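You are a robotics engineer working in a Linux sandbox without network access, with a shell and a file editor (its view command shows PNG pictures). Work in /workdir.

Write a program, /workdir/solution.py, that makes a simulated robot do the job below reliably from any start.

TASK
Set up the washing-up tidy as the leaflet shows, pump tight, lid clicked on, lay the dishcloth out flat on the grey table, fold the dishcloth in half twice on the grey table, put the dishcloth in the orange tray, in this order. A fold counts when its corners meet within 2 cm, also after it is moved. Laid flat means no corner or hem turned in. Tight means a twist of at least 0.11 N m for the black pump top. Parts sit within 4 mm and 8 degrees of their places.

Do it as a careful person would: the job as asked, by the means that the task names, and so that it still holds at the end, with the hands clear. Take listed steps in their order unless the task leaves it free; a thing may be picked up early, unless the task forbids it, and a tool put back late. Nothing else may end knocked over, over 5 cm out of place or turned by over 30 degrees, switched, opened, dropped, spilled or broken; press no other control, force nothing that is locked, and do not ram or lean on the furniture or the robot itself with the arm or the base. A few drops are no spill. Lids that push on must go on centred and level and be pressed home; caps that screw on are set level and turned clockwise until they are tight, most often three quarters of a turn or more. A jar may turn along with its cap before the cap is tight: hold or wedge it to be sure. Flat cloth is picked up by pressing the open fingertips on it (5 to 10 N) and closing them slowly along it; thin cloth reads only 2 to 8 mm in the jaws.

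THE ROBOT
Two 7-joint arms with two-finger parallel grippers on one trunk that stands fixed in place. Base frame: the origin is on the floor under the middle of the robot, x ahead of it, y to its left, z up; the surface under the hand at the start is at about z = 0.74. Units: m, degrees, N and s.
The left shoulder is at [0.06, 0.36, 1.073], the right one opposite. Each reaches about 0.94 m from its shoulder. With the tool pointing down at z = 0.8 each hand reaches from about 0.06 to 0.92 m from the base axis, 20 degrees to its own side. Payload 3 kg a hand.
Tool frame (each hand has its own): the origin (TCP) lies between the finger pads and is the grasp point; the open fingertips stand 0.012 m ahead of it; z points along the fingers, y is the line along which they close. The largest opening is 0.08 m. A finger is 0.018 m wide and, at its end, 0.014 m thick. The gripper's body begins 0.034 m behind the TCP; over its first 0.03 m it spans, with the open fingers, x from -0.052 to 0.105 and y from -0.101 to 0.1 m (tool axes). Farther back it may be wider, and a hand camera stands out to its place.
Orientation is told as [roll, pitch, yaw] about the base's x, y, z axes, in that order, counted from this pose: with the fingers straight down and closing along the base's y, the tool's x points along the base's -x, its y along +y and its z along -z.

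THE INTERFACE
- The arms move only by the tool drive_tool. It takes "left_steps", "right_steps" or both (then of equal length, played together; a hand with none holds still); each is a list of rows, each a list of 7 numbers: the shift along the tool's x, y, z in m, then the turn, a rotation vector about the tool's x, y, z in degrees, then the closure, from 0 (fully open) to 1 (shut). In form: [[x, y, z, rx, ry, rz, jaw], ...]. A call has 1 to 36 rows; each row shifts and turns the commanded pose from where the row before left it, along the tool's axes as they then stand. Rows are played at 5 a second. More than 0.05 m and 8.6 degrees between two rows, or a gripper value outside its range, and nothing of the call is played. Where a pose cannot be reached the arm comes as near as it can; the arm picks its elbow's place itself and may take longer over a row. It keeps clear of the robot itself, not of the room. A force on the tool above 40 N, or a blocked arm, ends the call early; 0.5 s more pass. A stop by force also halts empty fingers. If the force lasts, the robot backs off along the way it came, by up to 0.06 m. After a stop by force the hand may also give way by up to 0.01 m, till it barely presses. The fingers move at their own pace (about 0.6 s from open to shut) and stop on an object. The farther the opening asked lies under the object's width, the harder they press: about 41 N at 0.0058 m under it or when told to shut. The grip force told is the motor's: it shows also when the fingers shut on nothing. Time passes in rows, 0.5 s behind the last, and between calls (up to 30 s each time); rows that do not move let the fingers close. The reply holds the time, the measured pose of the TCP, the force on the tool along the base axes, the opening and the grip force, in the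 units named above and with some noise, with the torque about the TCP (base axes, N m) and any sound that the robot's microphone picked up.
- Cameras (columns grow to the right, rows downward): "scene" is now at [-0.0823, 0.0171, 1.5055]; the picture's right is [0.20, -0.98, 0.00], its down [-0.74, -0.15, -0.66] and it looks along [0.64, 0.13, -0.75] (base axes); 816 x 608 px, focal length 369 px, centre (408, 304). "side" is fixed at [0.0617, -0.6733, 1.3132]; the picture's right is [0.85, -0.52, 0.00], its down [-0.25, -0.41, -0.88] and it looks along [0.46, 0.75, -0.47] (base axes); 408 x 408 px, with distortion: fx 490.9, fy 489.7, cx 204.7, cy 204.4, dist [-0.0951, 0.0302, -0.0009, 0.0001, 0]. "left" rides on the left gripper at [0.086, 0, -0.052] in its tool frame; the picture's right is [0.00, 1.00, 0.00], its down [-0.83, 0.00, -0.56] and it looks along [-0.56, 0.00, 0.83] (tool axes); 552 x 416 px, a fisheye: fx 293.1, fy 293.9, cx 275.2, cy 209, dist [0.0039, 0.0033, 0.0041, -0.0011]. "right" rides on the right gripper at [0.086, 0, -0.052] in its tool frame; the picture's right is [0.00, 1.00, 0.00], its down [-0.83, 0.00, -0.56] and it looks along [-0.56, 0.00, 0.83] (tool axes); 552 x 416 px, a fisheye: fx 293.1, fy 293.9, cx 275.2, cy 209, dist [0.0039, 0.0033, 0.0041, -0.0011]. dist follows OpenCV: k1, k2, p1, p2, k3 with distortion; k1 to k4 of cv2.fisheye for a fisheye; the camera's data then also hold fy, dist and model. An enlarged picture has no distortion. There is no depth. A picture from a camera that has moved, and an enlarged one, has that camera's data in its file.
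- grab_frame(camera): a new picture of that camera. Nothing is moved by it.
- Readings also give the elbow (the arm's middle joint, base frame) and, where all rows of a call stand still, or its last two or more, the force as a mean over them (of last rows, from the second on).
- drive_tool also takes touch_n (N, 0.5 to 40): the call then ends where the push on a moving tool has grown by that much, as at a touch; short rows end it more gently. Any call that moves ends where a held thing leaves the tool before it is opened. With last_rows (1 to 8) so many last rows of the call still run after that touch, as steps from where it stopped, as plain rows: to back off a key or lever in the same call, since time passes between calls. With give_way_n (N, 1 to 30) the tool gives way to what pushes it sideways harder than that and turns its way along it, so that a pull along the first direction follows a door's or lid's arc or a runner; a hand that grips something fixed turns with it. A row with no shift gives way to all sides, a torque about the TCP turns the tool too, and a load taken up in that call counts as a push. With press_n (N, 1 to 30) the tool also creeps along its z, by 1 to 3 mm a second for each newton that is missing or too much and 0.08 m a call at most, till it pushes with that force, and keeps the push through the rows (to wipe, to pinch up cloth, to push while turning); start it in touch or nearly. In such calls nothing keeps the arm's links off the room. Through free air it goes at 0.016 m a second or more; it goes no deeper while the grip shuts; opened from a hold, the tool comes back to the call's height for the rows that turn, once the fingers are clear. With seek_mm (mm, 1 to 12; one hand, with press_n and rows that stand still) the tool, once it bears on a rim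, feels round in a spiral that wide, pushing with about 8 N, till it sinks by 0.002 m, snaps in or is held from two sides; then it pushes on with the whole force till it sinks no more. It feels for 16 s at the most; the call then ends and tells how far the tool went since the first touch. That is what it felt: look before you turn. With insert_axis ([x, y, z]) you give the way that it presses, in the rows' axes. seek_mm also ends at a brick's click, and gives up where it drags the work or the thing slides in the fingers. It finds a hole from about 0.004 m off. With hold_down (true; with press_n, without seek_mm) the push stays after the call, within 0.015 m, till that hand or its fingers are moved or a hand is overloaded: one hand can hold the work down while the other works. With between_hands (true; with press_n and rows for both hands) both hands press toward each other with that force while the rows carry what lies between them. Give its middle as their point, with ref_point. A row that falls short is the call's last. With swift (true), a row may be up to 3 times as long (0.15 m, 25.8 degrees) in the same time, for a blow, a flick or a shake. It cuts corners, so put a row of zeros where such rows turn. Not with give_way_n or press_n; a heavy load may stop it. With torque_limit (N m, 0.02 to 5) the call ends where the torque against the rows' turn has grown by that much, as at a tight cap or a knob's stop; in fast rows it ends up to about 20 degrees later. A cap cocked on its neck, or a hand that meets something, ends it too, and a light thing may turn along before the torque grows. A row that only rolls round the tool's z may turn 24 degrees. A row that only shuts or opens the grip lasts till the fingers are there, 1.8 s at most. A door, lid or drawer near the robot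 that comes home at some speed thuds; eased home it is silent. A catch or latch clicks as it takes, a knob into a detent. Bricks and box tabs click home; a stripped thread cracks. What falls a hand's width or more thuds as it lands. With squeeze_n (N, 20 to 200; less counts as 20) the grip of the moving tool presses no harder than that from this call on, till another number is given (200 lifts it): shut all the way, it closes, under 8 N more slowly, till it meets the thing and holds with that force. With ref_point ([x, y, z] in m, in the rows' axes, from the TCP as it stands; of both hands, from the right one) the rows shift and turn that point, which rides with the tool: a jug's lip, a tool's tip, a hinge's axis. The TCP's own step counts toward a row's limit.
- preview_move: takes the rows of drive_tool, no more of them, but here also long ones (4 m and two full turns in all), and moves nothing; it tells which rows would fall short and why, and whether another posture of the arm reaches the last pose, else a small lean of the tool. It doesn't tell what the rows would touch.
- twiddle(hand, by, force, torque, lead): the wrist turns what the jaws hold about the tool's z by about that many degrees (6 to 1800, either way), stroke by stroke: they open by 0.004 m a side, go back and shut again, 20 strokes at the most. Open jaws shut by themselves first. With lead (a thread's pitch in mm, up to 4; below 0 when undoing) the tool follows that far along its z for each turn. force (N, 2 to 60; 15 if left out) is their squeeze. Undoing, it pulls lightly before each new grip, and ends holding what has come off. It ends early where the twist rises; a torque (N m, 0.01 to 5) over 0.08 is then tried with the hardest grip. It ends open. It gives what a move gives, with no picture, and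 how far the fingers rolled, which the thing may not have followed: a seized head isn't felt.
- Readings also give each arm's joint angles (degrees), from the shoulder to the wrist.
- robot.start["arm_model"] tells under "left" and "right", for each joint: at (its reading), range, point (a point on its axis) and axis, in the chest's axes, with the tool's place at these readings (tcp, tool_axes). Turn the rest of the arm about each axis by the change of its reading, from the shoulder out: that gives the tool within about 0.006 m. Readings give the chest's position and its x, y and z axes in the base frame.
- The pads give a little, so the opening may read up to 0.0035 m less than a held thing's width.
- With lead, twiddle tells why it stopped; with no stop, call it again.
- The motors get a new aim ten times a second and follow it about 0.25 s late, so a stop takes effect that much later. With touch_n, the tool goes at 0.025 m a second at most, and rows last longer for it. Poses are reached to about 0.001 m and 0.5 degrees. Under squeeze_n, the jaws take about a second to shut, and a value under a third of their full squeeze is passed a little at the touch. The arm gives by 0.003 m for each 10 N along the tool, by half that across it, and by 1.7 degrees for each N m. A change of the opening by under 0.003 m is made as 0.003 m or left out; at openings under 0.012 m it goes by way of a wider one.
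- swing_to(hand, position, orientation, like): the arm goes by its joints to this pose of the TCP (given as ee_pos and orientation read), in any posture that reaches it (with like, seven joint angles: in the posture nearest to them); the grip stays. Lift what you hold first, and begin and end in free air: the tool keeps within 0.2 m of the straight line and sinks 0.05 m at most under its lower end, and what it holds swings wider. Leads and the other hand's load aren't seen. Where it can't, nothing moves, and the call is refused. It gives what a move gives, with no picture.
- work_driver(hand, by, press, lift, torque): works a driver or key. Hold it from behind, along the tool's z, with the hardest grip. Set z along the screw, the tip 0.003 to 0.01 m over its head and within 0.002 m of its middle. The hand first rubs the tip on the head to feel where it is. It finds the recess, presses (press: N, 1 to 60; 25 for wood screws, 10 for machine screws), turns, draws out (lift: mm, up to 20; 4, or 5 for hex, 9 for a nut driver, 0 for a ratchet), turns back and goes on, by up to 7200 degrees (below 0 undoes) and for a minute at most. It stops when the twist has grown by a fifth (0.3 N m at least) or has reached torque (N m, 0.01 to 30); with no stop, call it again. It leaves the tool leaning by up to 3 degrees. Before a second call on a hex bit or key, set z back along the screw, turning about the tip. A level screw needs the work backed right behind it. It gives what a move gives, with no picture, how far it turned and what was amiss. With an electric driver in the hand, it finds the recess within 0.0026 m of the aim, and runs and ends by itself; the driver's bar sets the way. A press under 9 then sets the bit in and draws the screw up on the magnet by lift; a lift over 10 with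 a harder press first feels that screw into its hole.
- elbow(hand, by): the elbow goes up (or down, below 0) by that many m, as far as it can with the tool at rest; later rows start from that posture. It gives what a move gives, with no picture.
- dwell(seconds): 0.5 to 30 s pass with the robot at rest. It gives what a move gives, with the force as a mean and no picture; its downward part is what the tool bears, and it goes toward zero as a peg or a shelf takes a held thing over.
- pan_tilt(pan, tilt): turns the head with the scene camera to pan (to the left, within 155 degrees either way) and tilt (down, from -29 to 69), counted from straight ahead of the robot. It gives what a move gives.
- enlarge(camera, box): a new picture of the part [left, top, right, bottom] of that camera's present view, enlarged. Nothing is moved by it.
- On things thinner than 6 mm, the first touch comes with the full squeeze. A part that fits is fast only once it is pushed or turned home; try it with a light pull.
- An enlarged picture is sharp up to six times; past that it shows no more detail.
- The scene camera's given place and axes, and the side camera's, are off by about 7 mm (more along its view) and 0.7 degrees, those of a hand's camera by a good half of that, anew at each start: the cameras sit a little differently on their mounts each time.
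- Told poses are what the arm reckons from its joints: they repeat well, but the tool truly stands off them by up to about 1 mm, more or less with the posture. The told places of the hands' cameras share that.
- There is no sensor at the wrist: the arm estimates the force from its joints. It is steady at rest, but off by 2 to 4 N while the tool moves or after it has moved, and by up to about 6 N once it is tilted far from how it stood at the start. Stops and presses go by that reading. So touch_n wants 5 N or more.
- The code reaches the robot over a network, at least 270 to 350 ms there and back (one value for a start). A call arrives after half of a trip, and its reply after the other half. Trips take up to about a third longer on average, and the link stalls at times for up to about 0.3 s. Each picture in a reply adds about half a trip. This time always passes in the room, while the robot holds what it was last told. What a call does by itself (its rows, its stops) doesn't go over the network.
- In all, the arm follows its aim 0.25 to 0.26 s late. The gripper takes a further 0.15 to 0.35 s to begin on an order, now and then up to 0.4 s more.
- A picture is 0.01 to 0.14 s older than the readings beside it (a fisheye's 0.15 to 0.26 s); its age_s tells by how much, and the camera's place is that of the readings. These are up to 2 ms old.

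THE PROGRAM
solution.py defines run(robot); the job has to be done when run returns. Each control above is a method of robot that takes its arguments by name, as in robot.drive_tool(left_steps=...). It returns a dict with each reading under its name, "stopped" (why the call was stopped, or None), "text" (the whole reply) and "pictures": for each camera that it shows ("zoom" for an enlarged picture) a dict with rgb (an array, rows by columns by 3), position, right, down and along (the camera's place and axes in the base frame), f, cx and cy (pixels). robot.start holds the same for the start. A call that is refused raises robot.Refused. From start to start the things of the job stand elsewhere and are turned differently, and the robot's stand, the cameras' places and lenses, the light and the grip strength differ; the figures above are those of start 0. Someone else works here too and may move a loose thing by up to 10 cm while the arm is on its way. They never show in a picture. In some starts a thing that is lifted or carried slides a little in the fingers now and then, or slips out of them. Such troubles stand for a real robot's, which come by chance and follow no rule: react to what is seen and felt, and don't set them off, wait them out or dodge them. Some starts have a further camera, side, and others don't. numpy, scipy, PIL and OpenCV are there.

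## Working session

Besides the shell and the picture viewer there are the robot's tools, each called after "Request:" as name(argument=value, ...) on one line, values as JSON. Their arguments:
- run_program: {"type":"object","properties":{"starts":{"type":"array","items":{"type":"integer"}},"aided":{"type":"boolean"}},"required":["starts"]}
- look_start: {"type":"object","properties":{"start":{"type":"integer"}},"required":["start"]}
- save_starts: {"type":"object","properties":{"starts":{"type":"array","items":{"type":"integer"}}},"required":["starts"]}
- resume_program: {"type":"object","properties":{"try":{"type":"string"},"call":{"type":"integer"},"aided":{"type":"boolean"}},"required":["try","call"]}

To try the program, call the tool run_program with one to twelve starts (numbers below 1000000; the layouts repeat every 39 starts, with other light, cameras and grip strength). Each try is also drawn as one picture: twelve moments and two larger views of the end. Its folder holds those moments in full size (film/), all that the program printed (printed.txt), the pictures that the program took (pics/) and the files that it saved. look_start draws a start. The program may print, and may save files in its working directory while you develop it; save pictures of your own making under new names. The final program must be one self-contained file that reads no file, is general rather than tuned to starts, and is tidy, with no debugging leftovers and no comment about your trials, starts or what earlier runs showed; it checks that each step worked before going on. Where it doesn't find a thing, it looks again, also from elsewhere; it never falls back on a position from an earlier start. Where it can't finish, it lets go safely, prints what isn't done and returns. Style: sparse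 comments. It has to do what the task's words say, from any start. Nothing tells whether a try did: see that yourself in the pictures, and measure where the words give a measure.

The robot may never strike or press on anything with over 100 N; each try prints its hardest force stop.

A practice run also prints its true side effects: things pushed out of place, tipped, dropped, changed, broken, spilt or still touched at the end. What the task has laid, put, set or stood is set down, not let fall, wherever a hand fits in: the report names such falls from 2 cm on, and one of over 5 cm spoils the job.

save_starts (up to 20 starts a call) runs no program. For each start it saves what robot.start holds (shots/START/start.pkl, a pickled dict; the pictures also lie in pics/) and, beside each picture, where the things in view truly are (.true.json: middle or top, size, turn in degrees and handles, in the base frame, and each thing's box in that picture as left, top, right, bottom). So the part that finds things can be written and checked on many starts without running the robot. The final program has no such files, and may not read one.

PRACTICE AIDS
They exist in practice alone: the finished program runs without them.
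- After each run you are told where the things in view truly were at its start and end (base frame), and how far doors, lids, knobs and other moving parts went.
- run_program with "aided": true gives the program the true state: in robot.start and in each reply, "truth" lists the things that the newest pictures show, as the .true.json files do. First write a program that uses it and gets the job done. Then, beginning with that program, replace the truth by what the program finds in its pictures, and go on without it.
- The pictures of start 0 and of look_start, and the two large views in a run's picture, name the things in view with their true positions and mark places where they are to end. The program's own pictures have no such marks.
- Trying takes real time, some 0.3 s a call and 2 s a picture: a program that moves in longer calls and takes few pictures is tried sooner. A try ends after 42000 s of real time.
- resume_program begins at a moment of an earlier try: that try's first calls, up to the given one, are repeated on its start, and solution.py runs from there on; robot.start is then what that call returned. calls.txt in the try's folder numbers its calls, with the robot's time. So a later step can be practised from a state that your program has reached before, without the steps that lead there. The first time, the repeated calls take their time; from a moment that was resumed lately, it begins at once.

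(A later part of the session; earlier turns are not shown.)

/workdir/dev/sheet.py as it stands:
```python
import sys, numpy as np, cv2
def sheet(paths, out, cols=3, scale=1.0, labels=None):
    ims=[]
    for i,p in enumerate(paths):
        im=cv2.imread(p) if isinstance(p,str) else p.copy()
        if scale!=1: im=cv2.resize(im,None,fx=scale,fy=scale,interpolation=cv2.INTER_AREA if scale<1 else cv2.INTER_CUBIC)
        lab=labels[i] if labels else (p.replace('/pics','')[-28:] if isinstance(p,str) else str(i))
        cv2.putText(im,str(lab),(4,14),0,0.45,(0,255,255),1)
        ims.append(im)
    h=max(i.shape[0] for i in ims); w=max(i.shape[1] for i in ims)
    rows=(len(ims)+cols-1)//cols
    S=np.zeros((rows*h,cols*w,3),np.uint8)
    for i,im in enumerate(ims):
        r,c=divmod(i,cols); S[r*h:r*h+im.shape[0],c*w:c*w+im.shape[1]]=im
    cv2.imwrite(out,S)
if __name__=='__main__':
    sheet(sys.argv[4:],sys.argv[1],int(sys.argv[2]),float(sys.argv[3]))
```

```bash
cd /workdir; grep -B9 -A2 "t549.9" runs/029_start54/log.txt | cut -c1-420; echo; grep -B8 -A3 "no free way" runs/029_start51/log.txt | cut -c1-260; grep -B3 -A1 "t574.5" runs/029_start49/log.txt | cut -c1-300; python3 dev/sheet.py /tmp/a.jpg 6 0.55 runs/029_start44/top{09,10,11,12,13,16}.jpg runs/029_start52/top{13,14,15,16,17,27}.jpg runs/029_start51/top{08,09,12,13,14,19}.jpg runs/029_start45/top{06,09,10,13,14,18}.jpg
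```

```text
   PLAN both 7.6 (-90, (0, -11), 12) (90, (0, 11), 25) apart 0.010
  #202 t526.2 drive[1]  L[0.3617,-0.0643,1.1297] o[0.1,22.0,-134.7] F[0.7,0.7,-0.5] T[0.03,-0.17,-0.02] g0.0780 R[0.4001,-0.4799,1.0999] o[0.1,-0.1,-0.1] F[0.6,0.1,0.7] T[0.09,0.04,0.1] g0.0775  
  #203 t529.1 swing  L[0.4,0.3602,1.0995] o[-0.2,-0.1,-0.1] F[-0.4,0.2,-0.1] T[0.11,-0.16,0.24] g0.0780  
  #204 t532.4 swing  R[0.2809,-0.1235,0.8673] o[-35.0,-0.1,89.9] F[-0.3,-0.9,-0.2] T[0.2,-0.13,0.14] g0.0775  
  #205 t535.6 swing  L[0.2875,0.0856,0.8668] o[34.9,0.1,-89.9] F[-0.1,0.6,0.1] T[-0.09,0.03,0.09] g0.0780  
  #206 t537.4 drive[5]  L[0.2862,0.0466,0.7967] o[35.0,0.0,-89.9] F[-0.1,0.5,0.7] T[0.02,0.02,0.15] g0.0780 R[0.2821,-0.0838,0.7975] o[-35.1,-0.1,89.9] F[-1.6,1.2,1.8] T[-0.12,-0.08,0.01] g0.0775  
  #207 t541.9 drive[7] {'touch_n': 10} L[0.2859,0.046,0.7449] o[34.9,0.0,-89.9] F[0.0,0.3,1.7] T[-0.05,0.07,0.22] g0.0780 R[0.2821,-0.0834,0.7502] o[-35.1,-0.1,89.9] F[-0.2,0.8,1.9] T[-0.16,0.07,0.12] g0.0775  
  #208 t546.2 drive[17]  L[0.2841,0.0462,0.7639] o[35.3,0.0,-89.9] F[-0.1,0.3,1.1] T[0.18,-0.11,0.12] g0.0024 R[0.2806,-0.0837,0.7644] o[-35.1,0.2,90.2] F[0.0,-0.2,-0.3] T[0.13,-0.05,0.24] g0.0026  
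   HELD [0.0024, 0.0026]
  #209 t549.9 drive[30]  L[0.452,0.044,0.8404] o[-6.6,-10.6,-88.7] F[0.6,0.6,0.2] T[0.05,0.15,0.28] g0.0024 R[0.449,-0.0857,0.8397] o[14.0,-10.3,87.4] F[0.3,0.4,-0.5] T[0.16,-0.05,0.29] g0.0026 STOP:row 15 (left hand): the arm was blocked {'the left forearm leant on something, up to 41 N': '', 'stops so far': 1}
TROUBLE a hand was stopped: stopped in row 15 (left hand): the arm was blocked; the commanded pose is now the measured one
  #210 t554.8 drive[20]  L[0.5573,0.0435,0.7891] o[-6.8,-10.6,-88.7] F[-1.7,0.5,-0.1] T[-0.03,-0.05,0.24] g0.0024 R[0.5573,-0.0847,0.7901] o[13.9,-10.3,87.5] F[-0.1,0.2,0.1] T[0.08,-0.16,0.21] g0.0026  {'the left forearm leant on something, up to 26 N': '', 'stops so far': 1}

  #265 t-1.0 enlar {'camera': 'left', 'box': [110, 0, 440, 295]}   {'1.20 times; it has an f, cx and cy of its own': ''}
CLOTH 26 share 0.52 open 0.50 top 11 (421   65  4) (695   57  6) (697   61  1) (421   67 -4) | 274 7 276 8 max 276 
   offer off [ 0.8 -2.5] y 7 true - seen [[1.0, 0.0, -4.0], [5.0, 168.0, 4.0]]
   PLAN both 4.9 (-90, (0, 0), 12) (90, (0, 11), 25) apart 0.012
  #266 t688.4 drive[1]  L[0.5961,0.0208,1.1295] o[-0.2,21.9,44.9] F[1.0,-2.0,0.1] T[0.19,0.03,0.0] g0.0780 R[0.4,-0.4798,1.1] o[0.0,0.1,-0.1] F[0.4,-0.1,-1.6] T[0.07,-0.03,-0.02] g0.0780  
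  #267 t691.4 swing  L[0.4,0.36,1.0999] o[-0.1,0.1,0.0] F[1.1,-1.7,0.3] T[0.18,0.08,0.01] g0.0780  
  #268 t695.0 swing  R[0.433,-0.1229,0.8667] o[-35.0,-0.1,90.1] F[0.1,0.8,0.0] T[0.07,-0.11,0.09] g0.0780  
   REFUSED it found no way there; nothing moved
TROUBLE there is no free way for the left arm
  #269 t698.7 swing  R[0.3994,-0.4803,1.0997] o[0.2,-0.1,0.0] F[0.1,0.5,-0.5] T[0.0,0.03,-0.09] g0.0780  
  #270 t701.8 swing  L[0.5989,0.0232,1.1298] o[0.2,21.7,45.0] F[0.4,-0.4,-0.2] T[-0.03,-0.03,0.11] g0.0780  
  #271 t-1.0 enlar {'camera': 'left', 'box': [110, 0, 440, 295]}   {'1.20 times; it has an f, cx and cy of its own': ''}
  #291 t569.1 swing  L[0.3528,0.1523,0.8437] o[0.0,15.2,-41.0] F[0.2,-1.0,0.2] T[-0.03,0.2,-0.05] g0.0561  
  #292 t571.0 drive[5]  L[0.3556,0.1128,0.7736] o[-0.1,15.2,-40.8] F[-1.9,-1.1,1.5] T[0.03,-0.05,-0.05] g0.0561 R[0.3749,-0.1197,0.7737] o[0.0,-14.9,-131.1] F[0.4,0.2,-1.0] T[-0.07,0.08,-0.18] g0.0565  
  #293 t573.0 drive[6]  L[0.3569,0.1124,0.7556] o[-0.1,15.0,-40.9] F[-1.7,-0.6,5.3] T[-0.05,-0.14,0.02] g0.0561 R[0.3765,-0.119,0.7557] o[0.0,-14.7,-131.2] F[0.7,-0.7,2.9] T[0.03,0.1,-0.12] g0.0565  
  #294 t574.5 drive[2]  L[0.358,0.1124,0.7562] o[-0.2,14.9,-41.0] F[-0.5,-2.1,0.9] T[0.21,-0.04,-0.1] g0.0561 R[0.376,-0.1183,0.7558] o[0.0,-14.8,-131.2] F[0.4,0.1,1.5] T[0.01,0.11,-0.1] g0.0565 STOP:row 2 (left hand): the force on the tool passed its limit at 57 N (the readings are from after the s
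TROUBLE a hand was stopped: stopped in row 2 (left hand): the force on the tool passed its limit at 57 N (the readings are from after the stop); the commanded pose is now the measured one
```

View /tmp/a.jpg

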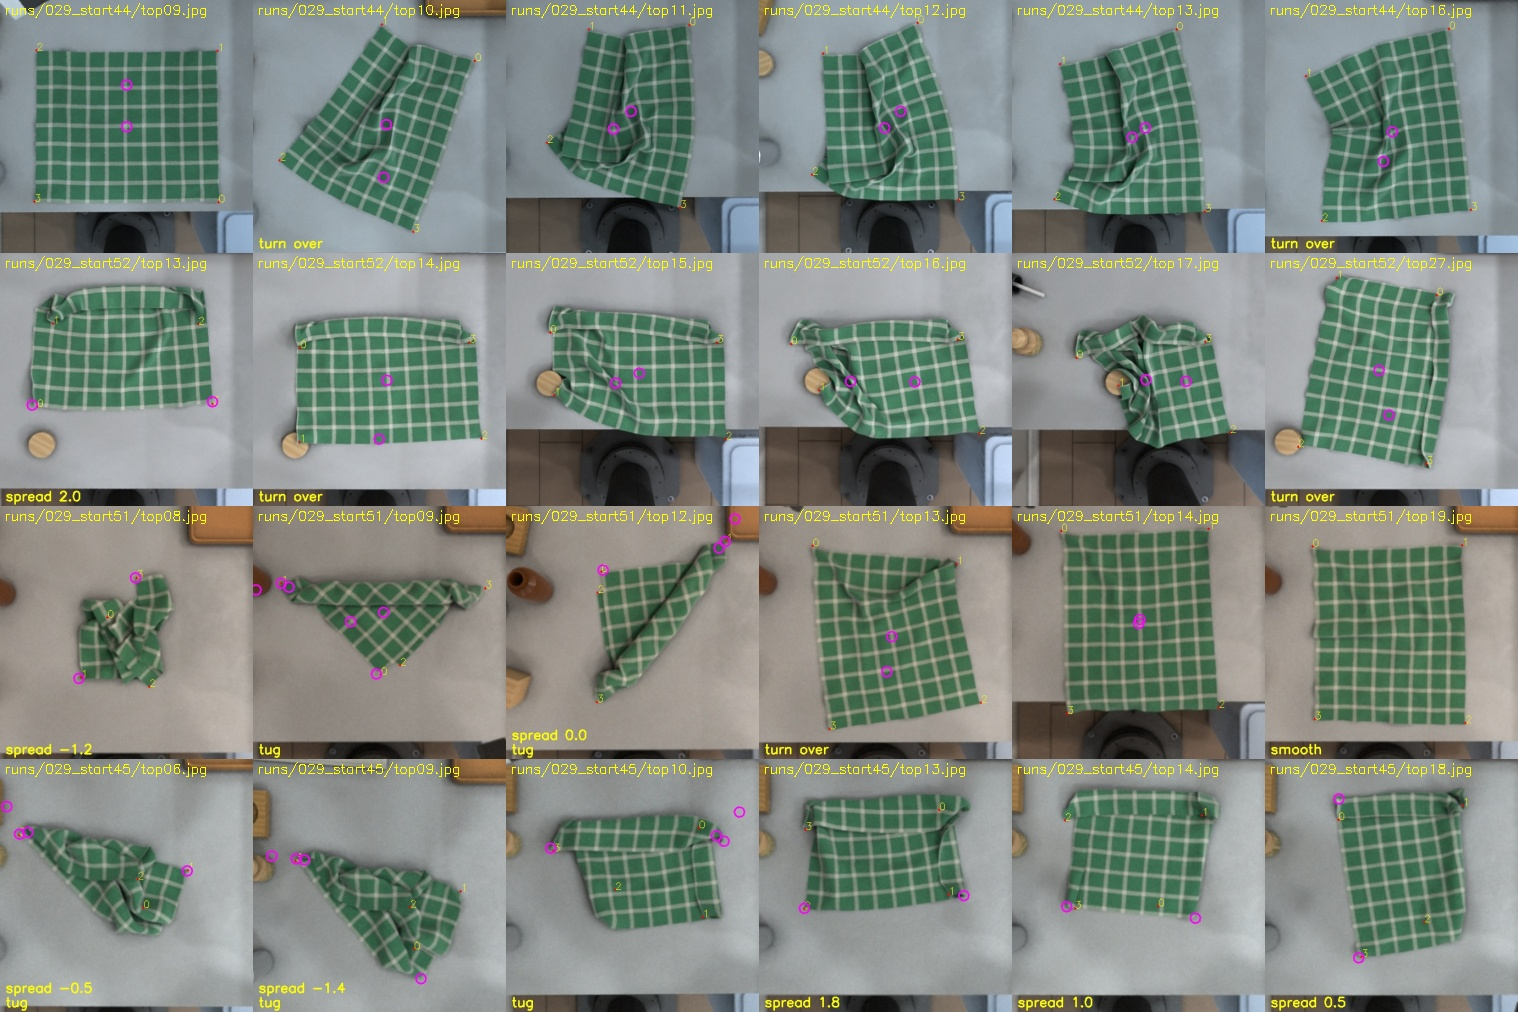

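```bash
cd /workdir; wc -l src/*.py dev/*.py | tail -60; cat dev/b.sh; cat dev/r_cloth.py dev/r_asm.py dev/devhead.py
```

```text
    23 dev/lay2.py
    15 dev/lay3.py
    93 dev/lib0.py
  2029 dev/mod.py
    42 dev/p1.py
     4 dev/p2.py
    30 dev/p3.py
    28 dev/p4.py
    52 dev/p5.py
    53 dev/p6.py
    21 dev/p7.py
     6 dev/pic.py
    10 dev/plan_view.py
    14 dev/q.py
    28 dev/q1.py
    17 dev/q2.py
    24 dev/q3.py
    14 dev/q4.py
    10 dev/r_asm.py
    13 dev/r_cloth.py
     7 dev/rec.py
    17 dev/sheet.py
    13 dev/surveys.py
    43 dev/t1.py
    15 dev/t2.py
    14 dev/t3.py
    47 dev/told.py
     7 dev/truth.py
    17 dev/tw.py
    13 dev/tw2.py
    21 dev/v1.py
    22 dev/v10.py
    19 dev/v11.py
    17 dev/v12.py
    25 dev/v13.py
    19 dev/v14.py
    18 dev/v15.py
    23 dev/v16.py
    29 dev/v17.py
    15 dev/v18.py
    11 dev/v19.py
    14 dev/v2.py
    11 dev/v20.py
    23 dev/v21.py
    30 dev/v22.py
    13 dev/v23.py
    13 dev/v24.py
    40 dev/v3.py
    13 dev/v4.py
    15 dev/v5.py
    25 dev/v6.py
    24 dev/v7.py
    21 dev/v8.py
    28 dev/v9.py
    17 dev/vd.py
    27 dev/x.py
    58 dev/x0.py
    50 dev/x1.py
   163 dev/x2.py
  8416 total
cd /workdir; python3 dev/build.py $2 src/a_core.py src/b_room.py src/c_view.py dev/told.py src/e_sheet.py src/d_parts.py src/f_tidy.py $(ls src/g_*.py 2>/dev/null) dev/$1.py
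def run(robot):
    body, room = Body(robot), Room()
    eyes = Eyes(body, room)
    _LOG['cap'] = 720
    try:
        eyes.explore()
        Laundry(body, room, eyes).put_away()
        body.left.park(room.solids())
        print('done')
    except (Trouble, TimeoutError) as e:
        log('FAILED', e); print('FAILED', e)
    C, op, top = true_cloth()
    print('corners apart %.0f mm, open %.2f' % (1000 * norm(C[:, None] - C).max(), op))
def run(robot):
    body, room = Body(robot), Room()
    eyes = Eyes(body, room)
    try:
        eyes.explore()
        Tidy(body, room, eyes).set_up()
        body.left.park(room.solids())
        print('done')
    except Trouble as e:
        log('FAILED', e); print('FAILED', e)
import os, sys, time, pickle
_LOG = {'f': None, 't0': time.time(), 'n': 0, 'truth': {}, 'rec': []}
def log(*a):
    if _LOG['f'] is None:
        _LOG['f'] = open('log.txt', 'w', buffering=1) if 'runs' in os.getcwd() else sys.stdout
        np.set_printoptions(precision=4, suppress=True, linewidth=220)
    print(*a, file=_LOG['f'])
def start_no():
    return int(os.getcwd().split('start')[-1].split('_')[0])
def trace(body, control, arguments, reply):
    _LOG['n'] += 1
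    for t in reply.get('truth', []) or []:
        _LOG['truth'][t['name']] = t
    opts = {k: (np.round(v, 3).tolist() if isinstance(v, (list, float)) else v) for k, v in arguments.items() if not k.endswith('_steps') and k not in ('like', 'position', 'orientation', 'hand', 'insert_axis')}
    hands = [h for h in (body.left, body.right) if h.name + '_steps' in arguments or arguments.get('hand') == h.name]
    n = [len(v) for k, v in arguments.items() if k.endswith('_steps')][:1]
    known = ('stopped', 'text', 't', 'chest position', 'chest axes', 'head pan, tilt', 'pictures', 'truth', 'taken')
    extra = {k: v for k, v in reply.items() if k not in known and not k.startswith(('left', 'right', 'stopped'))}
    s = ' '.join('%s%s o%s F%s T%s g%.4f' % (h.name[0].upper(), h.pos.tolist(), reply[h.name + '_orientation'], h.force.tolist(), np.round(h.torque, 2).tolist(), h.gap) for h in hands if h.name + '_ee_pos' in reply)
    extra.update({k[-10:]: v for k, v in reply.items() if k.endswith('mean force') and any(k.startswith(h.name) for h in hands) and 'press_n' in arguments})
    log('  #%d t%.1f %s%s %s %s %s %s' % (_LOG['n'], reply.get('t', -1), control[:5], n or '', opts or '', s.replace(', ', ','), 'STOP:' + reply['stopped'].split('; the comm')[0].replace('stopped in ', '').replace('the force on the tool changed by as much as was asked', 'touch') if reply.get('stopped') else '', extra or ''))
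    _LOG['rec'].append((control, arguments, {k: v for k, v in reply.items() if k != 'pictures'}))
    if 'runs' in os.getcwd():
        with open('rec.pkl', 'ab') as f: pickle.dump(_LOG['rec'][-1], f)
    if reply.get('t', 0) > _LOG.get('cap', 1e9): raise TimeoutError('cap')
def resumed(robot):
    """Fills in what a resumed start lacks; tells whether this is a resumed run."""
    if 'arm_model' in robot.start and robot.start.get('t', 0) == 0: return False
    s = pickle.load(open('/workdir/shots/0/start.pkl', 'rb'))
    log('resumed with', [k for k in robot.start if not k.startswith(('left', 'right'))])
    robot.start.setdefault('arm_model', s['arm_model'])
    return True
```

```bash
cd /workdir; cat src/g_laundry.py
```

```text
# ---------------------------------------------------------------- the dishcloth

# How to pinch a corner: how far inside it, at what angle to its bisector, and from what opening.
Nip = namedtuple('Nip', 'depth angle opening')
NIPS = [Nip(0.031, 90, 0.046), Nip(0.02, 0, 0.036), Nip(0.026, 90, 0.056)]
FLIPS = (-90, 90)
HEM_GRIP, CORNER_GRIP = 0.018, 0.026


def pressing(pos, closing, gap):
    return [Mark(pos + 0.034 * UP, closing, 0, gap, 0.025), Mark(pos + 0.0135 * UP, closing, 0, gap, 0.005)]


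def pinching(pos, closing, gap):
    way = pressing(pos, closing, gap)
    return way + [way[1]._replace(gap=0.014, pace=0.0023), way[1]._replace(gap=0, pace=0.03), Mark(pos + 0.03 * UP, closing, 0, 0, 0.01)]


def stroking(corner, inward, closing):
    """Skims outward over a corner, which turns back what stands up there, and pats it down."""
    way = [(0.1, 0.05, 0.04), (0.095, 0.02, 0.015), (0.06, 0.0175, 0.015), (0.012, 0.0175, 0.01), (0.012, 0.013, 0.002), (0.012, 0.05, 0.02)]
    return [Mark(corner + inset * inward + height * UP, closing, 0, 0, pace) for inset, height, pace in way]


def dropping(pos, closing, side):
    low = at_height(pos, TABLE + 0.024)
    return [Mark(low, closing, 0, gap, 0.01) for gap in (0, 0.014, 0.046)] + [Mark(low + (0.02, 0.02 * side, 0.09), closing, 0, 0.046, 0.02)]


def scooping(tip, front, depth, tilt):
    """The lower finger goes under cloth that overhangs the table, turns it up and waits there for the other finger."""
    sine, cosine, overhang = np.sin(np.radians(tilt)), np.cos(np.radians(tilt)), front - tip[0]
    outside, under, top = -overhang - 0.008, min(depth * sine + 0.002 - 0.87 * overhang, -0.003), depth + 0.004 - overhang
    sunk = min(0.027, 0.078 * sine - 0.014)
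    fingertip = [(outside, 0.025, 0.078, 0.025), (outside, -sunk, 0.078, 0.012), (under, -sunk, 0.078, 0.012), (under, -0.01, 0.078, 0.005),
                 (0.6 * under + 0.4 * top, 0.002, 0.078, 0.005), (top, 0.014, 0.06, 0.005), (top, 0.014, 0.014, 0.005), (top, 0.014, 0, 0.03)]
    return [Mark(vec(front + x, tip[1], TABLE + z) + gap / 2 * vec(cosine, 0, sine) - 0.012 * vec(sine, 0, -cosine), 0, tilt, gap, pace)
            for x, z, gap, pace in fingertip]


def landing(goal, tilt, side):
    """Lays a scooped hem down on `goal` and sweeps the rear finger over it."""
    end = goal + (0.012 * np.sin(np.radians(tilt)) - 0.028, 0, 0.028)
    return [Mark(end, 0, -tilt, gap, 0.015) for gap in (0, 0.014, 0.022)] + [
        Mark(end + (0.04, 0, 0.004), 0, -0.8 * tilt, 0.022, 0.012), Mark(end + (0.04, 0.02 * side, 0.08), 0, -0.3 * tilt, 0.022, 0.02)]


def paging(tip, goal, tilt, end_tilt):
    """Carries a scooped hem over to the far one like a page."""
    arc = [(0.14, 0.25, tilt), (0.325, 0.375, 0.6 * tilt), (0.5, 0.41, 0), (0.675, 0.36, -0.6 * end_tilt), (0.81, 0.24, -end_tilt)]
    return [Mark(tip + share * (goal - tip) + height * norm(goal - tip) * UP, 0, angle, 0, 0.02) for share, height, angle in arc]


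def stowing(start, goal, turn, tilt, end_tilt):
    """Lifts the packet by its corner and trails it down so that this corner ends on `goal`."""
    lifted, over = start + (0.13, 0, 0.22), goal + 0.21 * heading(turn) + 0.25 * UP
    way = [Mark(start + (0.04, 0, 0.08), 0, tilt, 0, 0.025)] + [Mark(lifted + s * (over - lifted), s * turn, 15, 0, 0.025) for s in (0, 0.5, 1)]
    trail = [(0.2, 0.2, 0), (0.13, 0.14, 0), (0.07, 0.085, 0), (0.024, 0.04, 0), (0.024, 0.04, 0.014), (0.024, 0.042, 0.026),
             (-0.02, 0.055, 0.026), (-0.02, 0.12, 0.026)]
    return way + [Mark(goal + reach * heading(turn) + height * UP, turn, end_tilt, gap, 0.015) for reach, height, gap in trail]


class Laundry:
    """Lays the dishcloth flat, folds it and puts it in the tray, which is slid out of the way meanwhile."""

    def __init__(self, body, room, eyes):
        self.body, self.room, self.eyes, self.crew = body, room, eyes, Crew(body, room)
        self.front, self.near = room.front, min(room.front + 0.027, 0.46)
        self.lane = np.clip(room.wall - 0.609, -0.025, 0.02 if self.front > 0.27 else 0.005)
        self.middle = vec(self.front + 0.2, self.lane, TABLE)
        self.centre = room.cloth[:, :3].mean(0)
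        # A table close to the robot leaves less room for a tilted hand.
        self.tilt, self.overhang, self.behind = (35, 0.019, 0.05) if self.front > 0.27 else (20, 0.013, 0.035)
        self.home = None

    def put_away(self):
        self.home = self.eyes.find_tray()
        for attempt in range(4):
            try:
                self.make_room()
                quad = self.lay_flat()
                for step in (self.fold, self.fold, self.stow):
                    quad = np.roll(self.check_shape(self.insist(step, quad)), 1, 0)
                tray = self.room.things['tray']
                if (np.abs((quad - tray.pos) @ tray.axes) > np.array(BOXES['tray']) / 2).any():
                    raise Trouble('the dishcloth is not in the tray')
                return
            except Trouble as trouble:
                log('TROUBLE', trouble)  #DEV
                self.withdraw()
                if attempt == 3:
                    self.move_tray(self.home)
                    raise trouble

    def insist(self, step, quad):
        """Repeats a step that fails, for as long as the cloth keeps its shape."""
        self.quad = quad
        for _ in range(3):
            try:
                return step(self.quad)
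            except Trouble as trouble:
                log('TROUBLE', trouble)  #DEV
                self.withdraw()
                seen = self.look()
                if self.pull_in(seen):
                    seen = self.look()
                self.quad = matched(seen.quad(), self.quad)
                if np.abs(sides_of(self.quad) - sides_of(quad)).max() > 0.01:
                    raise trouble
        raise Trouble('the dishcloth cannot be gripped')

    def withdraw(self):
        """Lowers what is still held over the table, lets go and lifts the hands."""
        holding = [hand for hand in self.crew.hands if hand.jaw == 1 and hand.gap > 0.001 and hand.pos[2] > TABLE + 0.06]
        if holding:
            self.body.play({hand: hand.path(vec(self.front + 0.27, hand.pos[1], TABLE + 0.05), step=1, count=20) for hand in holding})
        for hand in self.crew.hands:
            if hand.pos[2] < TABLE + 0.06 or hand in holding:
                hand.set_gap(max(hand.gap, 0.03))
                hand.move(at_height(hand.pos, max(hand.pos[2], TABLE + 0.1)))

    def look(self):
        seen = self.eyes.find_cloth(at_height(self.centre, TABLE))
        self.centre = at_height(seen.centre, TABLE)
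        return seen

    def make_room(self):
        """Gets the cloth off the tray and the tray to the back of the table."""
        parked = upright((min(self.front + 0.55, 0.94), self.room.wall - 0.789, TABLE), 90)
        for _ in range(3):
            seen, tray = self.look(), self.room.things['tray']
            inside = solids_of('tray', tray)[0](seen.grid[seen.mask > 0] + 0.008 * UP) < -0.004
            if inside.mean() < 0.003:
                break
            if inside.mean() > 0.25:
                self.drag_out(self.centre + 0.004 * UP)
            else:
                self.slide(self.centre, self.centre + 0.08 * LEFT)
        self.move_tray(parked)

    def move_tray(self, goal):
        """Slides the tray by its near rim, sideways at the front of the table and lengthwise along the counter."""
        crew, hand = self.crew, self.body.right
        for _ in range(5):
            tray = self.eyes.find_tray()
            ahead = [max((sign * pose.axes[:, 1] for sign in (1, -1)), key=lambda a: a[0]) for pose in (tray, goal)]
            (start, end), yaws = (pose.pos - 0.1185 * a + 0.02 * UP for pose, a in zip((tray, goal), ahead)), bearing(np.array(ahead))
            if norm(tray.pos - goal.pos) < 0.012 and abs(yaws[1] - yaws[0]) < 6:
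                return
            back = int(end[0] > start[0])
            bend = vec(min(start[0], end[0]), (start, end)[back][1], end[2]), yaws[back]
            way = lambda pos, yaw: [
                Mark(start + 0.03 * UP, yaws[0], 0, 0.03, 0.025), Mark(start, yaws[0], 0, 0.03, 0.01), Mark(start, yaws[0], 0, 0, 0.03),
                Mark(*bend, 0, 0, 0.02), Mark(pos, yaw, 0, 0, 0.025), Mark(pos, yaw, 0, 0.03, 0.03), Mark(pos + 0.1 * UP, yaw, 0, 0.03, 0.03)]
            courses = [Course(cost + abs(lean) / 10, steps_of(hand, way(*stop), flip, lean), stop)
                       for cost, stop in ((0, (end, yaws[1])), (8, bend)) for flip in FLIPS for lean in (0, -8, 8, -16, 16)]
            plan = crew.alone(lambda _: courses, 'tray', hands=[hand])
            crew.arrive(plan)
            if crew.perform(plan, 1, 2, touch_n=8) or crew.perform(plan, 2, 3) or hand.gap < 0.001:
                crew.back_out(plan)
            else:
                crew.perform(plan, 3)
                pos, yaw = plan[hand].tag
                self.room.things['tray'] = upright(at_height(pos, TABLE) + 0.1185 * heading(yaw), yaw + 90)
        raise Trouble('the tray does not go where it should')

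    def slide(self, start, end, turn=0.0, gap=0.07):
        """Drags the cloth under the fingertips."""
        def courses(hand):
            way = lambda closing: pressing(start, closing, gap) + [
                Mark(start + share * (end - start) + height * UP, closing + share * turn, 0, gap, 0.012)
                for share, height in ((0.33, 0.0135), (0.67, 0.0135), (1, 0.0135), (1, 0.07))]
            return [Course(0, steps_of(hand, way(closing), 90), closing) for closing in range(-180, 180, 30)]

        log('SLIDE', start[:2].round(3), end[:2].round(3), round(turn)); mark(start, end)  #DEV
        plan = self.crew.alone(courses)
        self.crew.arrive(plan)
        self.crew.bear(plan, 4, None)
        self.centre = self.centre + (end - start) * (gap > 0)

    def pull_in(self, seen):
        """Slides the cloth onto the table if it hangs over the edge; gives whether it did."""
        overhangs = seen.edge[:, 0].min() < self.front + 0.003
        if overhangs:
            start = vec(max(self.centre[0], self.front + 0.04), self.centre[1:])
            self.slide(start, start + 0.05 * AHEAD)
        return overhangs

    def drag_out(self, pos):
        """Picks the cloth up with one hand and trails it over the free part of the table."""
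        stops = [pos + 0.3 * UP, self.middle + (-0.1, 0, 0.33), self.middle + (0.13, 0, 0.04)]

        def courses(hand):
            way = lambda closing: pinching(pos, closing, 0.056) + [Mark(p, closing, 0, 0, 0.03) for p in stops] + dropping(stops[-1], closing, 0)
            return [Course(0, steps_of(hand, way(closing), 90), closing) for closing in range(-180, 180, 30)]

        log('DRAG OUT'); mark(pos, text='drag out')  #DEV
        plan = self.crew.alone(courses, 'tray')
        self.crew.arrive(plan)
        self.crew.bear(plan, 8, 4)
        self.crew.check_grip(plan, 0.0012, 0.03)
        self.crew.perform(plan, 4)
        self.centre = self.middle

    def lay_flat(self):
        """Spreads the cloth by two corners till it is nearly flat, then turns it over and smooths it till it is quite flat."""
        tugs = turns = misses = 0
        smooth = False
        for _ in range(60):
            seen = self.look()
            try:
                if self.pull_in(seen):
                    continue
                if seen.share > 0.95 and not smooth:
                    smooth = True
                    self.smooth(seen.quad())
                elif turns and seen.share > 0.9 and seen.flaw() < 0.9 + 0.1 * turns:
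                    if sides_of(seen.quad())[0] < CLOTH.mean():
                        return seen.quad()
                    self.slide(self.centre, self.middle + 0.03 * AHEAD, 90)
                elif seen.share > 0.8 and turns < 5 and np.diff(seen.near_side()) > 0.19:
                    turns, smooth = turns + 1, False
                    self.turn_over(seen)
                elif seen.share < 0.6 and tugs < 2 and self.tug(seen):
                    tugs += 1
                else:
                    tugs, turns, smooth = 0, 0, False
                    self.spread(seen, misses)
            except Trouble as trouble:
                log('TROUBLE', trouble)  #DEV
                misses += 1
                self.withdraw()
        raise Trouble('the dishcloth does not lie flat')

    def smooth(self, quad):
        inward = unit(unit(np.roll(quad, 1, 0) - quad) + unit(np.roll(quad, -1, 0) - quad))
        log('SMOOTH'); mark(text='smooth')  #DEV
        for pair in ((2, 1), (3, 0)):
            way = lambda closing: sum((stroking(quad[i], inward[i], closing) for i in pair), [])
            plan = self.crew.alone(lambda hand: [Course(0, steps_of(hand, way(closing), 90), closing) for closing in range(-180, 180, 30)])
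            self.crew.arrive(plan)
            self.crew.perform(plan, 1)

    def tug(self, seen):
        """Draws out the less clear end of the likeliest hem; gives whether there was need."""
        for _, first, second in seen.hems()[:1]:
            tip, chord = max(first, second, key=lambda tip: tip.misfit), first.pos - second.pos
            start = at_height(tip.pos, TABLE) + 0.016 * heading(tip.inward)
            end = start + 0.06 * unit(unit(start - self.centre) + 0.5 * unit(np.cross(chord, UP)))
            if (tip.misfit > 0.2 or norm(chord) < 0.17) and min(start[0], end[0]) > self.front + 0.03:
                log('TUG %.2f %.2f' % (first.misfit, second.misfit)); mark(first.pos, second.pos, text='tug')  #DEV
                try:
                    self.slide(start, end, gap=0)
                except Trouble:
                    return False
                return True
        return False

    def laying(self, y, drop):
        """Places for a held hem, from which what hangs below it is drawn over the table's edge onto its top."""
        back, end = self.front - self.behind, self.near + drop
        ramp = np.linspace((back, y, TABLE + drop - 0.045), (end - 0.04, y, TABLE + 0.051), 5)
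        return [vec(back, y, TABLE + drop + 0.05), *ramp, vec(end, y, TABLE + 0.036)]

    def spread(self, seen, misses):
        hems = [hem for hem in seen.hems() if min(tip.pos[0] for tip in hem[1:]) > self.front + 0.008][:3]
        first = misses // len(NIPS) % max(len(hems), 1)
        for score, *tips in hems[first:] + hems[:first]:
            for away in (True, False):
                ends = tips if away else tips[::-1]
                if abs(wrap(90 - bearing(ends[0].pos - ends[1].pos))) < 115:
                    try:
                        plan, steps = self.plan_spread(dict(zip(self.crew.hands, ends)), NIPS[misses % len(NIPS)], away)
                    except Trouble:
                        continue
                    log('SPREAD score %.1f' % score, 'away' if away else 'toward', ['%.2f' % t.misfit for t in ends], 'nip', misses % 3); mark(*(t.pos for t in ends), text='spread %.1f' % score)  #DEV
                    return self.hang_and_lay(plan, steps, 0.0065 + 0.0007 * misses)
            if self.present(*tips):
                return
        tip = min(seen.tips(), key=lambda tip: tip.misfit, default=None)
        self.drag_out(at_height(tip.pos, TABLE) + 0.03 * heading(tip.inward) if tip and misses % 2 == 0 else self.centre)

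    def present(self, left, right):
        """Slides the cloth so that these tips lie side by side at its back; gives whether there was need."""
        turn, end = wrap(90 - bearing(left.pos - right.pos)), self.middle + 0.02 * AHEAD
        end[1] -= (spin(turn * UP) @ ((left.pos + right.pos) / 2 - self.centre))[1]
        needed = abs(turn) > 20 or norm(end - self.centre) > 0.05
        if needed:
            self.slide(self.centre, end, np.clip(turn, -90, 90))
        return needed

    def plan_spread(self, tips, nip, away):
        """Gives a plan, and a function for its steps once the span between the hands is known."""
        places = {hand: at_height(tip.pos, TABLE) + nip.depth * heading(tip.inward) for hand, tip in tips.items()}
        bar = places[self.body.left] - places[self.body.right]
        swing, low = wrap(90 - bearing(bar)), places[self.body.right] + bar / 2 + 0.07 * UP
        top = vec(np.clip(low[0] - 0.1 * away, max(self.front + 0.1, 0.42), 0.62), self.lane, TABLE + 0.37)

        def steps(hand, style, span, drop=0.305):
            (flip, skew, lean, end_lean), inward = style, tips[hand].inward
            start, arm = inward + nip.angle + skew, hand.side * unit(bar) * max(0.46 * norm(bar), 0.1)
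            turn = swing + wrap((180 + 45 * hand.side if away else -45 * hand.side) - inward - swing) - skew
            way = pinching(places[hand], start, nip.opening)
            way += [Mark(low + s * (top - low) + spin(s * swing * UP) @ arm, start + s * turn, 0, 0, 0.045 if s else 0.01) for s in np.linspace(0, 1, 7)]
            way += [Mark(top + hand.side * span / 2 * LEFT, start + turn, 0, 0, 0.0035)]
            way += [Mark(pos, start + turn, 0, 0, 0.03) for pos in self.laying(self.lane + hand.side * span / 2, drop)]
            way += dropping(way[-1].pos, start + turn, hand.side)
            return steps_of(hand, way, flip, np.interp(range(len(way)), [5, 11], [lean, end_lean]))

        leans = [(0, 0), (0, -15), (0, 15), (-15, 0), (15, 0), (-15, -15), (15, 15), (-25, -15), (25, 15)]
        styles = [(flip, skew, *lean) for flip in FLIPS for skew in (0, -20, 20) for lean in leans]
        courses = lambda hand: [Course(abs(s[1]) / 15 + abs(s[2]) / 15 + abs(s[3]) / 30, steps(hand, s, 0.196) + steps(hand, s, 0.28, 0.25)[12:], s)
                                for s in styles]
        return self.crew.together(courses), steps

    def hang_and_lay(self, plan, steps, thickest):
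        crew, (left, right) = self.crew, self.crew.hands
        crew.arrive(plan)
        crew.bear(plan, 8, 4)
        crew.check_grip(plan, 0.0012, thickest)
        crew.perform(plan, 4, 5)
        if crew.perform(plan, 5, 6, **({'touch_n': 7} if norm(left.pos - right.pos) < 0.2 else {})):
            crew.back_out(plan)
            raise Trouble('the two grips are too close along the cloth')
        crew.perform(plan, 6, 12)
        if min(left.gap, right.gap) > 0.0008 and norm(left.pos - right.pos) < 0.32:
            crew.play({hand: steps(hand, course.tag, 0.33)[12:13] for hand, course in plan.items()}, touch_n=5)
        span = max(norm(left.pos - right.pos) - 0.004, 0.196)
        log('   SPAN %.3f' % span, left.gap, right.gap)  #DEV
        crew.play({hand: steps(hand, course.tag, span, CLOTH[int(span < 0.26)] - 0.025)[13:] for hand, course in plan.items()})
        self.centre = self.middle

    def offer(self, quad, count, y, overhang):
        """Slides the cloth till its first one or two corners hang over the table's edge; gives its corners."""
        opposite = [2] if count == 1 else [3, 2]
        lengths, goal = norm(quad[opposite] - quad[:count]), vec(self.front - overhang, y, TABLE)
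        for _ in range(4):
            turn = -bearing(quad[2] - quad[0] if count == 1 else np.cross(quad[0] - quad[1], UP))
            centre, point = quad.mean(0), quad[:count].mean(0)
            told_offer(quad, count, goal)  #DEV
            if np.abs(quad[:count, 0] - goal[0]).max() < 0.006 and abs(point[1] - y) < 0.015 and abs(turn) < 8:
                return quad
            end = goal + spin(turn * UP) @ (centre - point)
            self.slide(centre, end + 0.003 * unit(end - centre), turn)
            self.quad = quad = matched(self.look().quad(), quad @ spin(turn * UP).T)
            # What droops looks shorter than it is.
            seen = quad[:count] - quad[opposite]
            quad[:count] += (np.maximum(lengths - norm(seen), 0) * (quad[:count, 0] < self.front + 0.003))[:, None] * unit(seen)
        raise Trouble('the dishcloth does not slide to the edge of the table')

    def scoop_and_go(self, plan, least):
        crew = self.crew
        crew.arrive(plan)
        if crew.perform(plan, 1, 3, touch_n=10):
            crew.back_out(plan)
            raise Trouble('a finger has met something at the edge of the table')
        crew.perform(plan, 3, 8)
        crew.check_grip(plan, least, 0.012)
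        crew.perform(plan, 8)

    def hem_courses(self, hand, tip, goal, arc):
        """Courses that scoop the hem at `tip`, follow arc(end tilt) and land it on `goal`."""
        ways = {tilt: scooping(tip, self.front, HEM_GRIP, self.tilt) + arc(tilt) + landing(goal, tilt, hand.side) for tilt in (25, 12, 0)}
        leans = [(lean, lean - hand.side * more) for lean in (0, -9, 9, -17, 17, -25, 25) for more in (0, 11)]
        return [Course(np.abs(lean).sum() / 30 + (25 - tilt) / 10, steps_of(hand, way, flip, np.interp(range(len(way)), [9, 11], lean)), (flip, lean, tilt))
                for tilt, way in ways.items() for flip in FLIPS for lean in leans]

    def turn_over(self, seen):
        """Hangs the cloth from its near hem and lays it down again."""
        quad = seen.quad()
        reach, length = seen.near_side() + (0.025, -0.025), CLOTH[int(sides_of(quad)[0] < 0.295)]
        log('TURN OVER', reach.round(3), length); mark(text='turn over')  #DEV
        quad = self.offer(quad, 2, self.lane, self.overhang)
        tips = dict(zip(self.crew.hands, quad[0] + reach[:, None] * unit(quad[1] - quad[0])))

        def courses(hand):
            stops = self.laying(tips[hand][1], length - 0.023)[:-1]
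            arc = lambda tilt: [Mark(tips[hand] + (0.035, 0, 0.14), 0, self.tilt / 2, 0, 0.025)] + [
                Mark(pos, 0, -share * tilt, 0, 0.03) for pos, share in zip(stops, (0, 0, 0.2, 0.5, 0.8, 1))]
            return self.hem_courses(hand, tips[hand], vec(self.near + length, tips[hand][1], TABLE), arc)

        self.scoop_and_go(self.crew.together(courses), 0.0012)
        self.centre = self.middle

    def fold(self, quad):
        """Folds the side from the first to the second corner onto the one opposite; gives where the corners should then be."""
        log('FOLD'); mark(text='fold')  #DEV
        quad = self.offer(quad, 2, self.lane, self.overhang)
        near, far, half = quad[:2], quad[:1:-1], max(sides_of(quad)[0] / 2 - 0.025, 0.065)

        def courses(hand):
            tip, goal = (side.mean(0) + hand.side * half * unit(side[0] - side[1]) for side in (near, far))
            return self.hem_courses(hand, tip, goal, lambda tilt: paging(tip, goal, self.tilt, tilt))

        self.scoop_and_go(self.crew.together(courses), 0.0012)
        return np.vstack([(near + far) / 2, quad[2:]])

    def check_shape(self, model):
        """The cloth's corners, if it has the model's shape."""
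        self.centre = model.mean(0)
        seen = self.look()
        quad = matched(seen.quad(), model)
        errors = sides_of(quad) - sides_of(model)
        log('   SHAPE sides', np.round(sides_of(quad) * 1000), 'errors', np.round(errors * 1000), 'moved', np.round((quad - model)[:, :2] * 1000).tolist(), 'fill %.2f' % (seen.share * CLOTH.prod() / np.prod(sides_of(quad)) ** 0.5))  #DEV
        if np.abs(errors).max() > 0.012:
            raise Trouble('the corners of the dishcloth do not meet')
        return quad

    def stow(self, quad):
        """Takes the packet by its first corner, where all four of the cloth's lie, and lays it in the tray."""
        log('STOW'); mark(text='stow')  #DEV
        shape = (quad - quad[0]) @ spin(-bearing(quad[2] - quad[0]) * UP).T
        others = solids_of('tray', self.home) + self.room.solids('cloth', 'tray')[1:]
        ys = self.lane + np.arange(-0.04, 0.2, 0.01)
        rooms = np.array([clearance(others, balls(np.linspace(shape, np.roll(shape, 1, 0), 8).reshape(-1, 3) + (self.front - 0.027, y, TABLE + 0.01))) for y in ys])
        quad = self.offer(quad, 1, ys[np.minimum(rooms, 0.04).argmax()], 0.008 + self.overhang)
        self.move_tray(self.home)
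        tray, sides = self.room.things['tray'], quad[[1, 3]] - quad[0]
        turns = [wrap(bearing(sign * tray.axes[:, 1]) - bearing(max(sides, key=norm))) for sign in (1, -1)]
        models = {turn: tray.pos + (quad - quad.mean(0)) @ spin(turn * UP).T for turn in turns}
        start = scooping(quad[0], self.front, CORNER_GRIP, self.tilt)
        ways = {(turn, tilt): start + stowing(start[-1].pos, model[0], turn, self.tilt, tilt) for turn, model in models.items() for tilt in (35, 20, 5)}
        plan = self.crew.alone(lambda hand: [
            Course(abs(turn) / 90 + (35 - tilt) / 10 + abs(lean) / 15, steps_of(hand, way, flip, np.interp(range(len(way)), [8, 11], [0, lean])), (turn, tilt, lean))
            for (turn, tilt), way in ways.items() for flip in FLIPS for lean in (0, -12, 12, -24, 24)], 'tray')
        self.scoop_and_go(plan, 0.0035)
        return models[next(iter(plan.values())).tag[0]]
```

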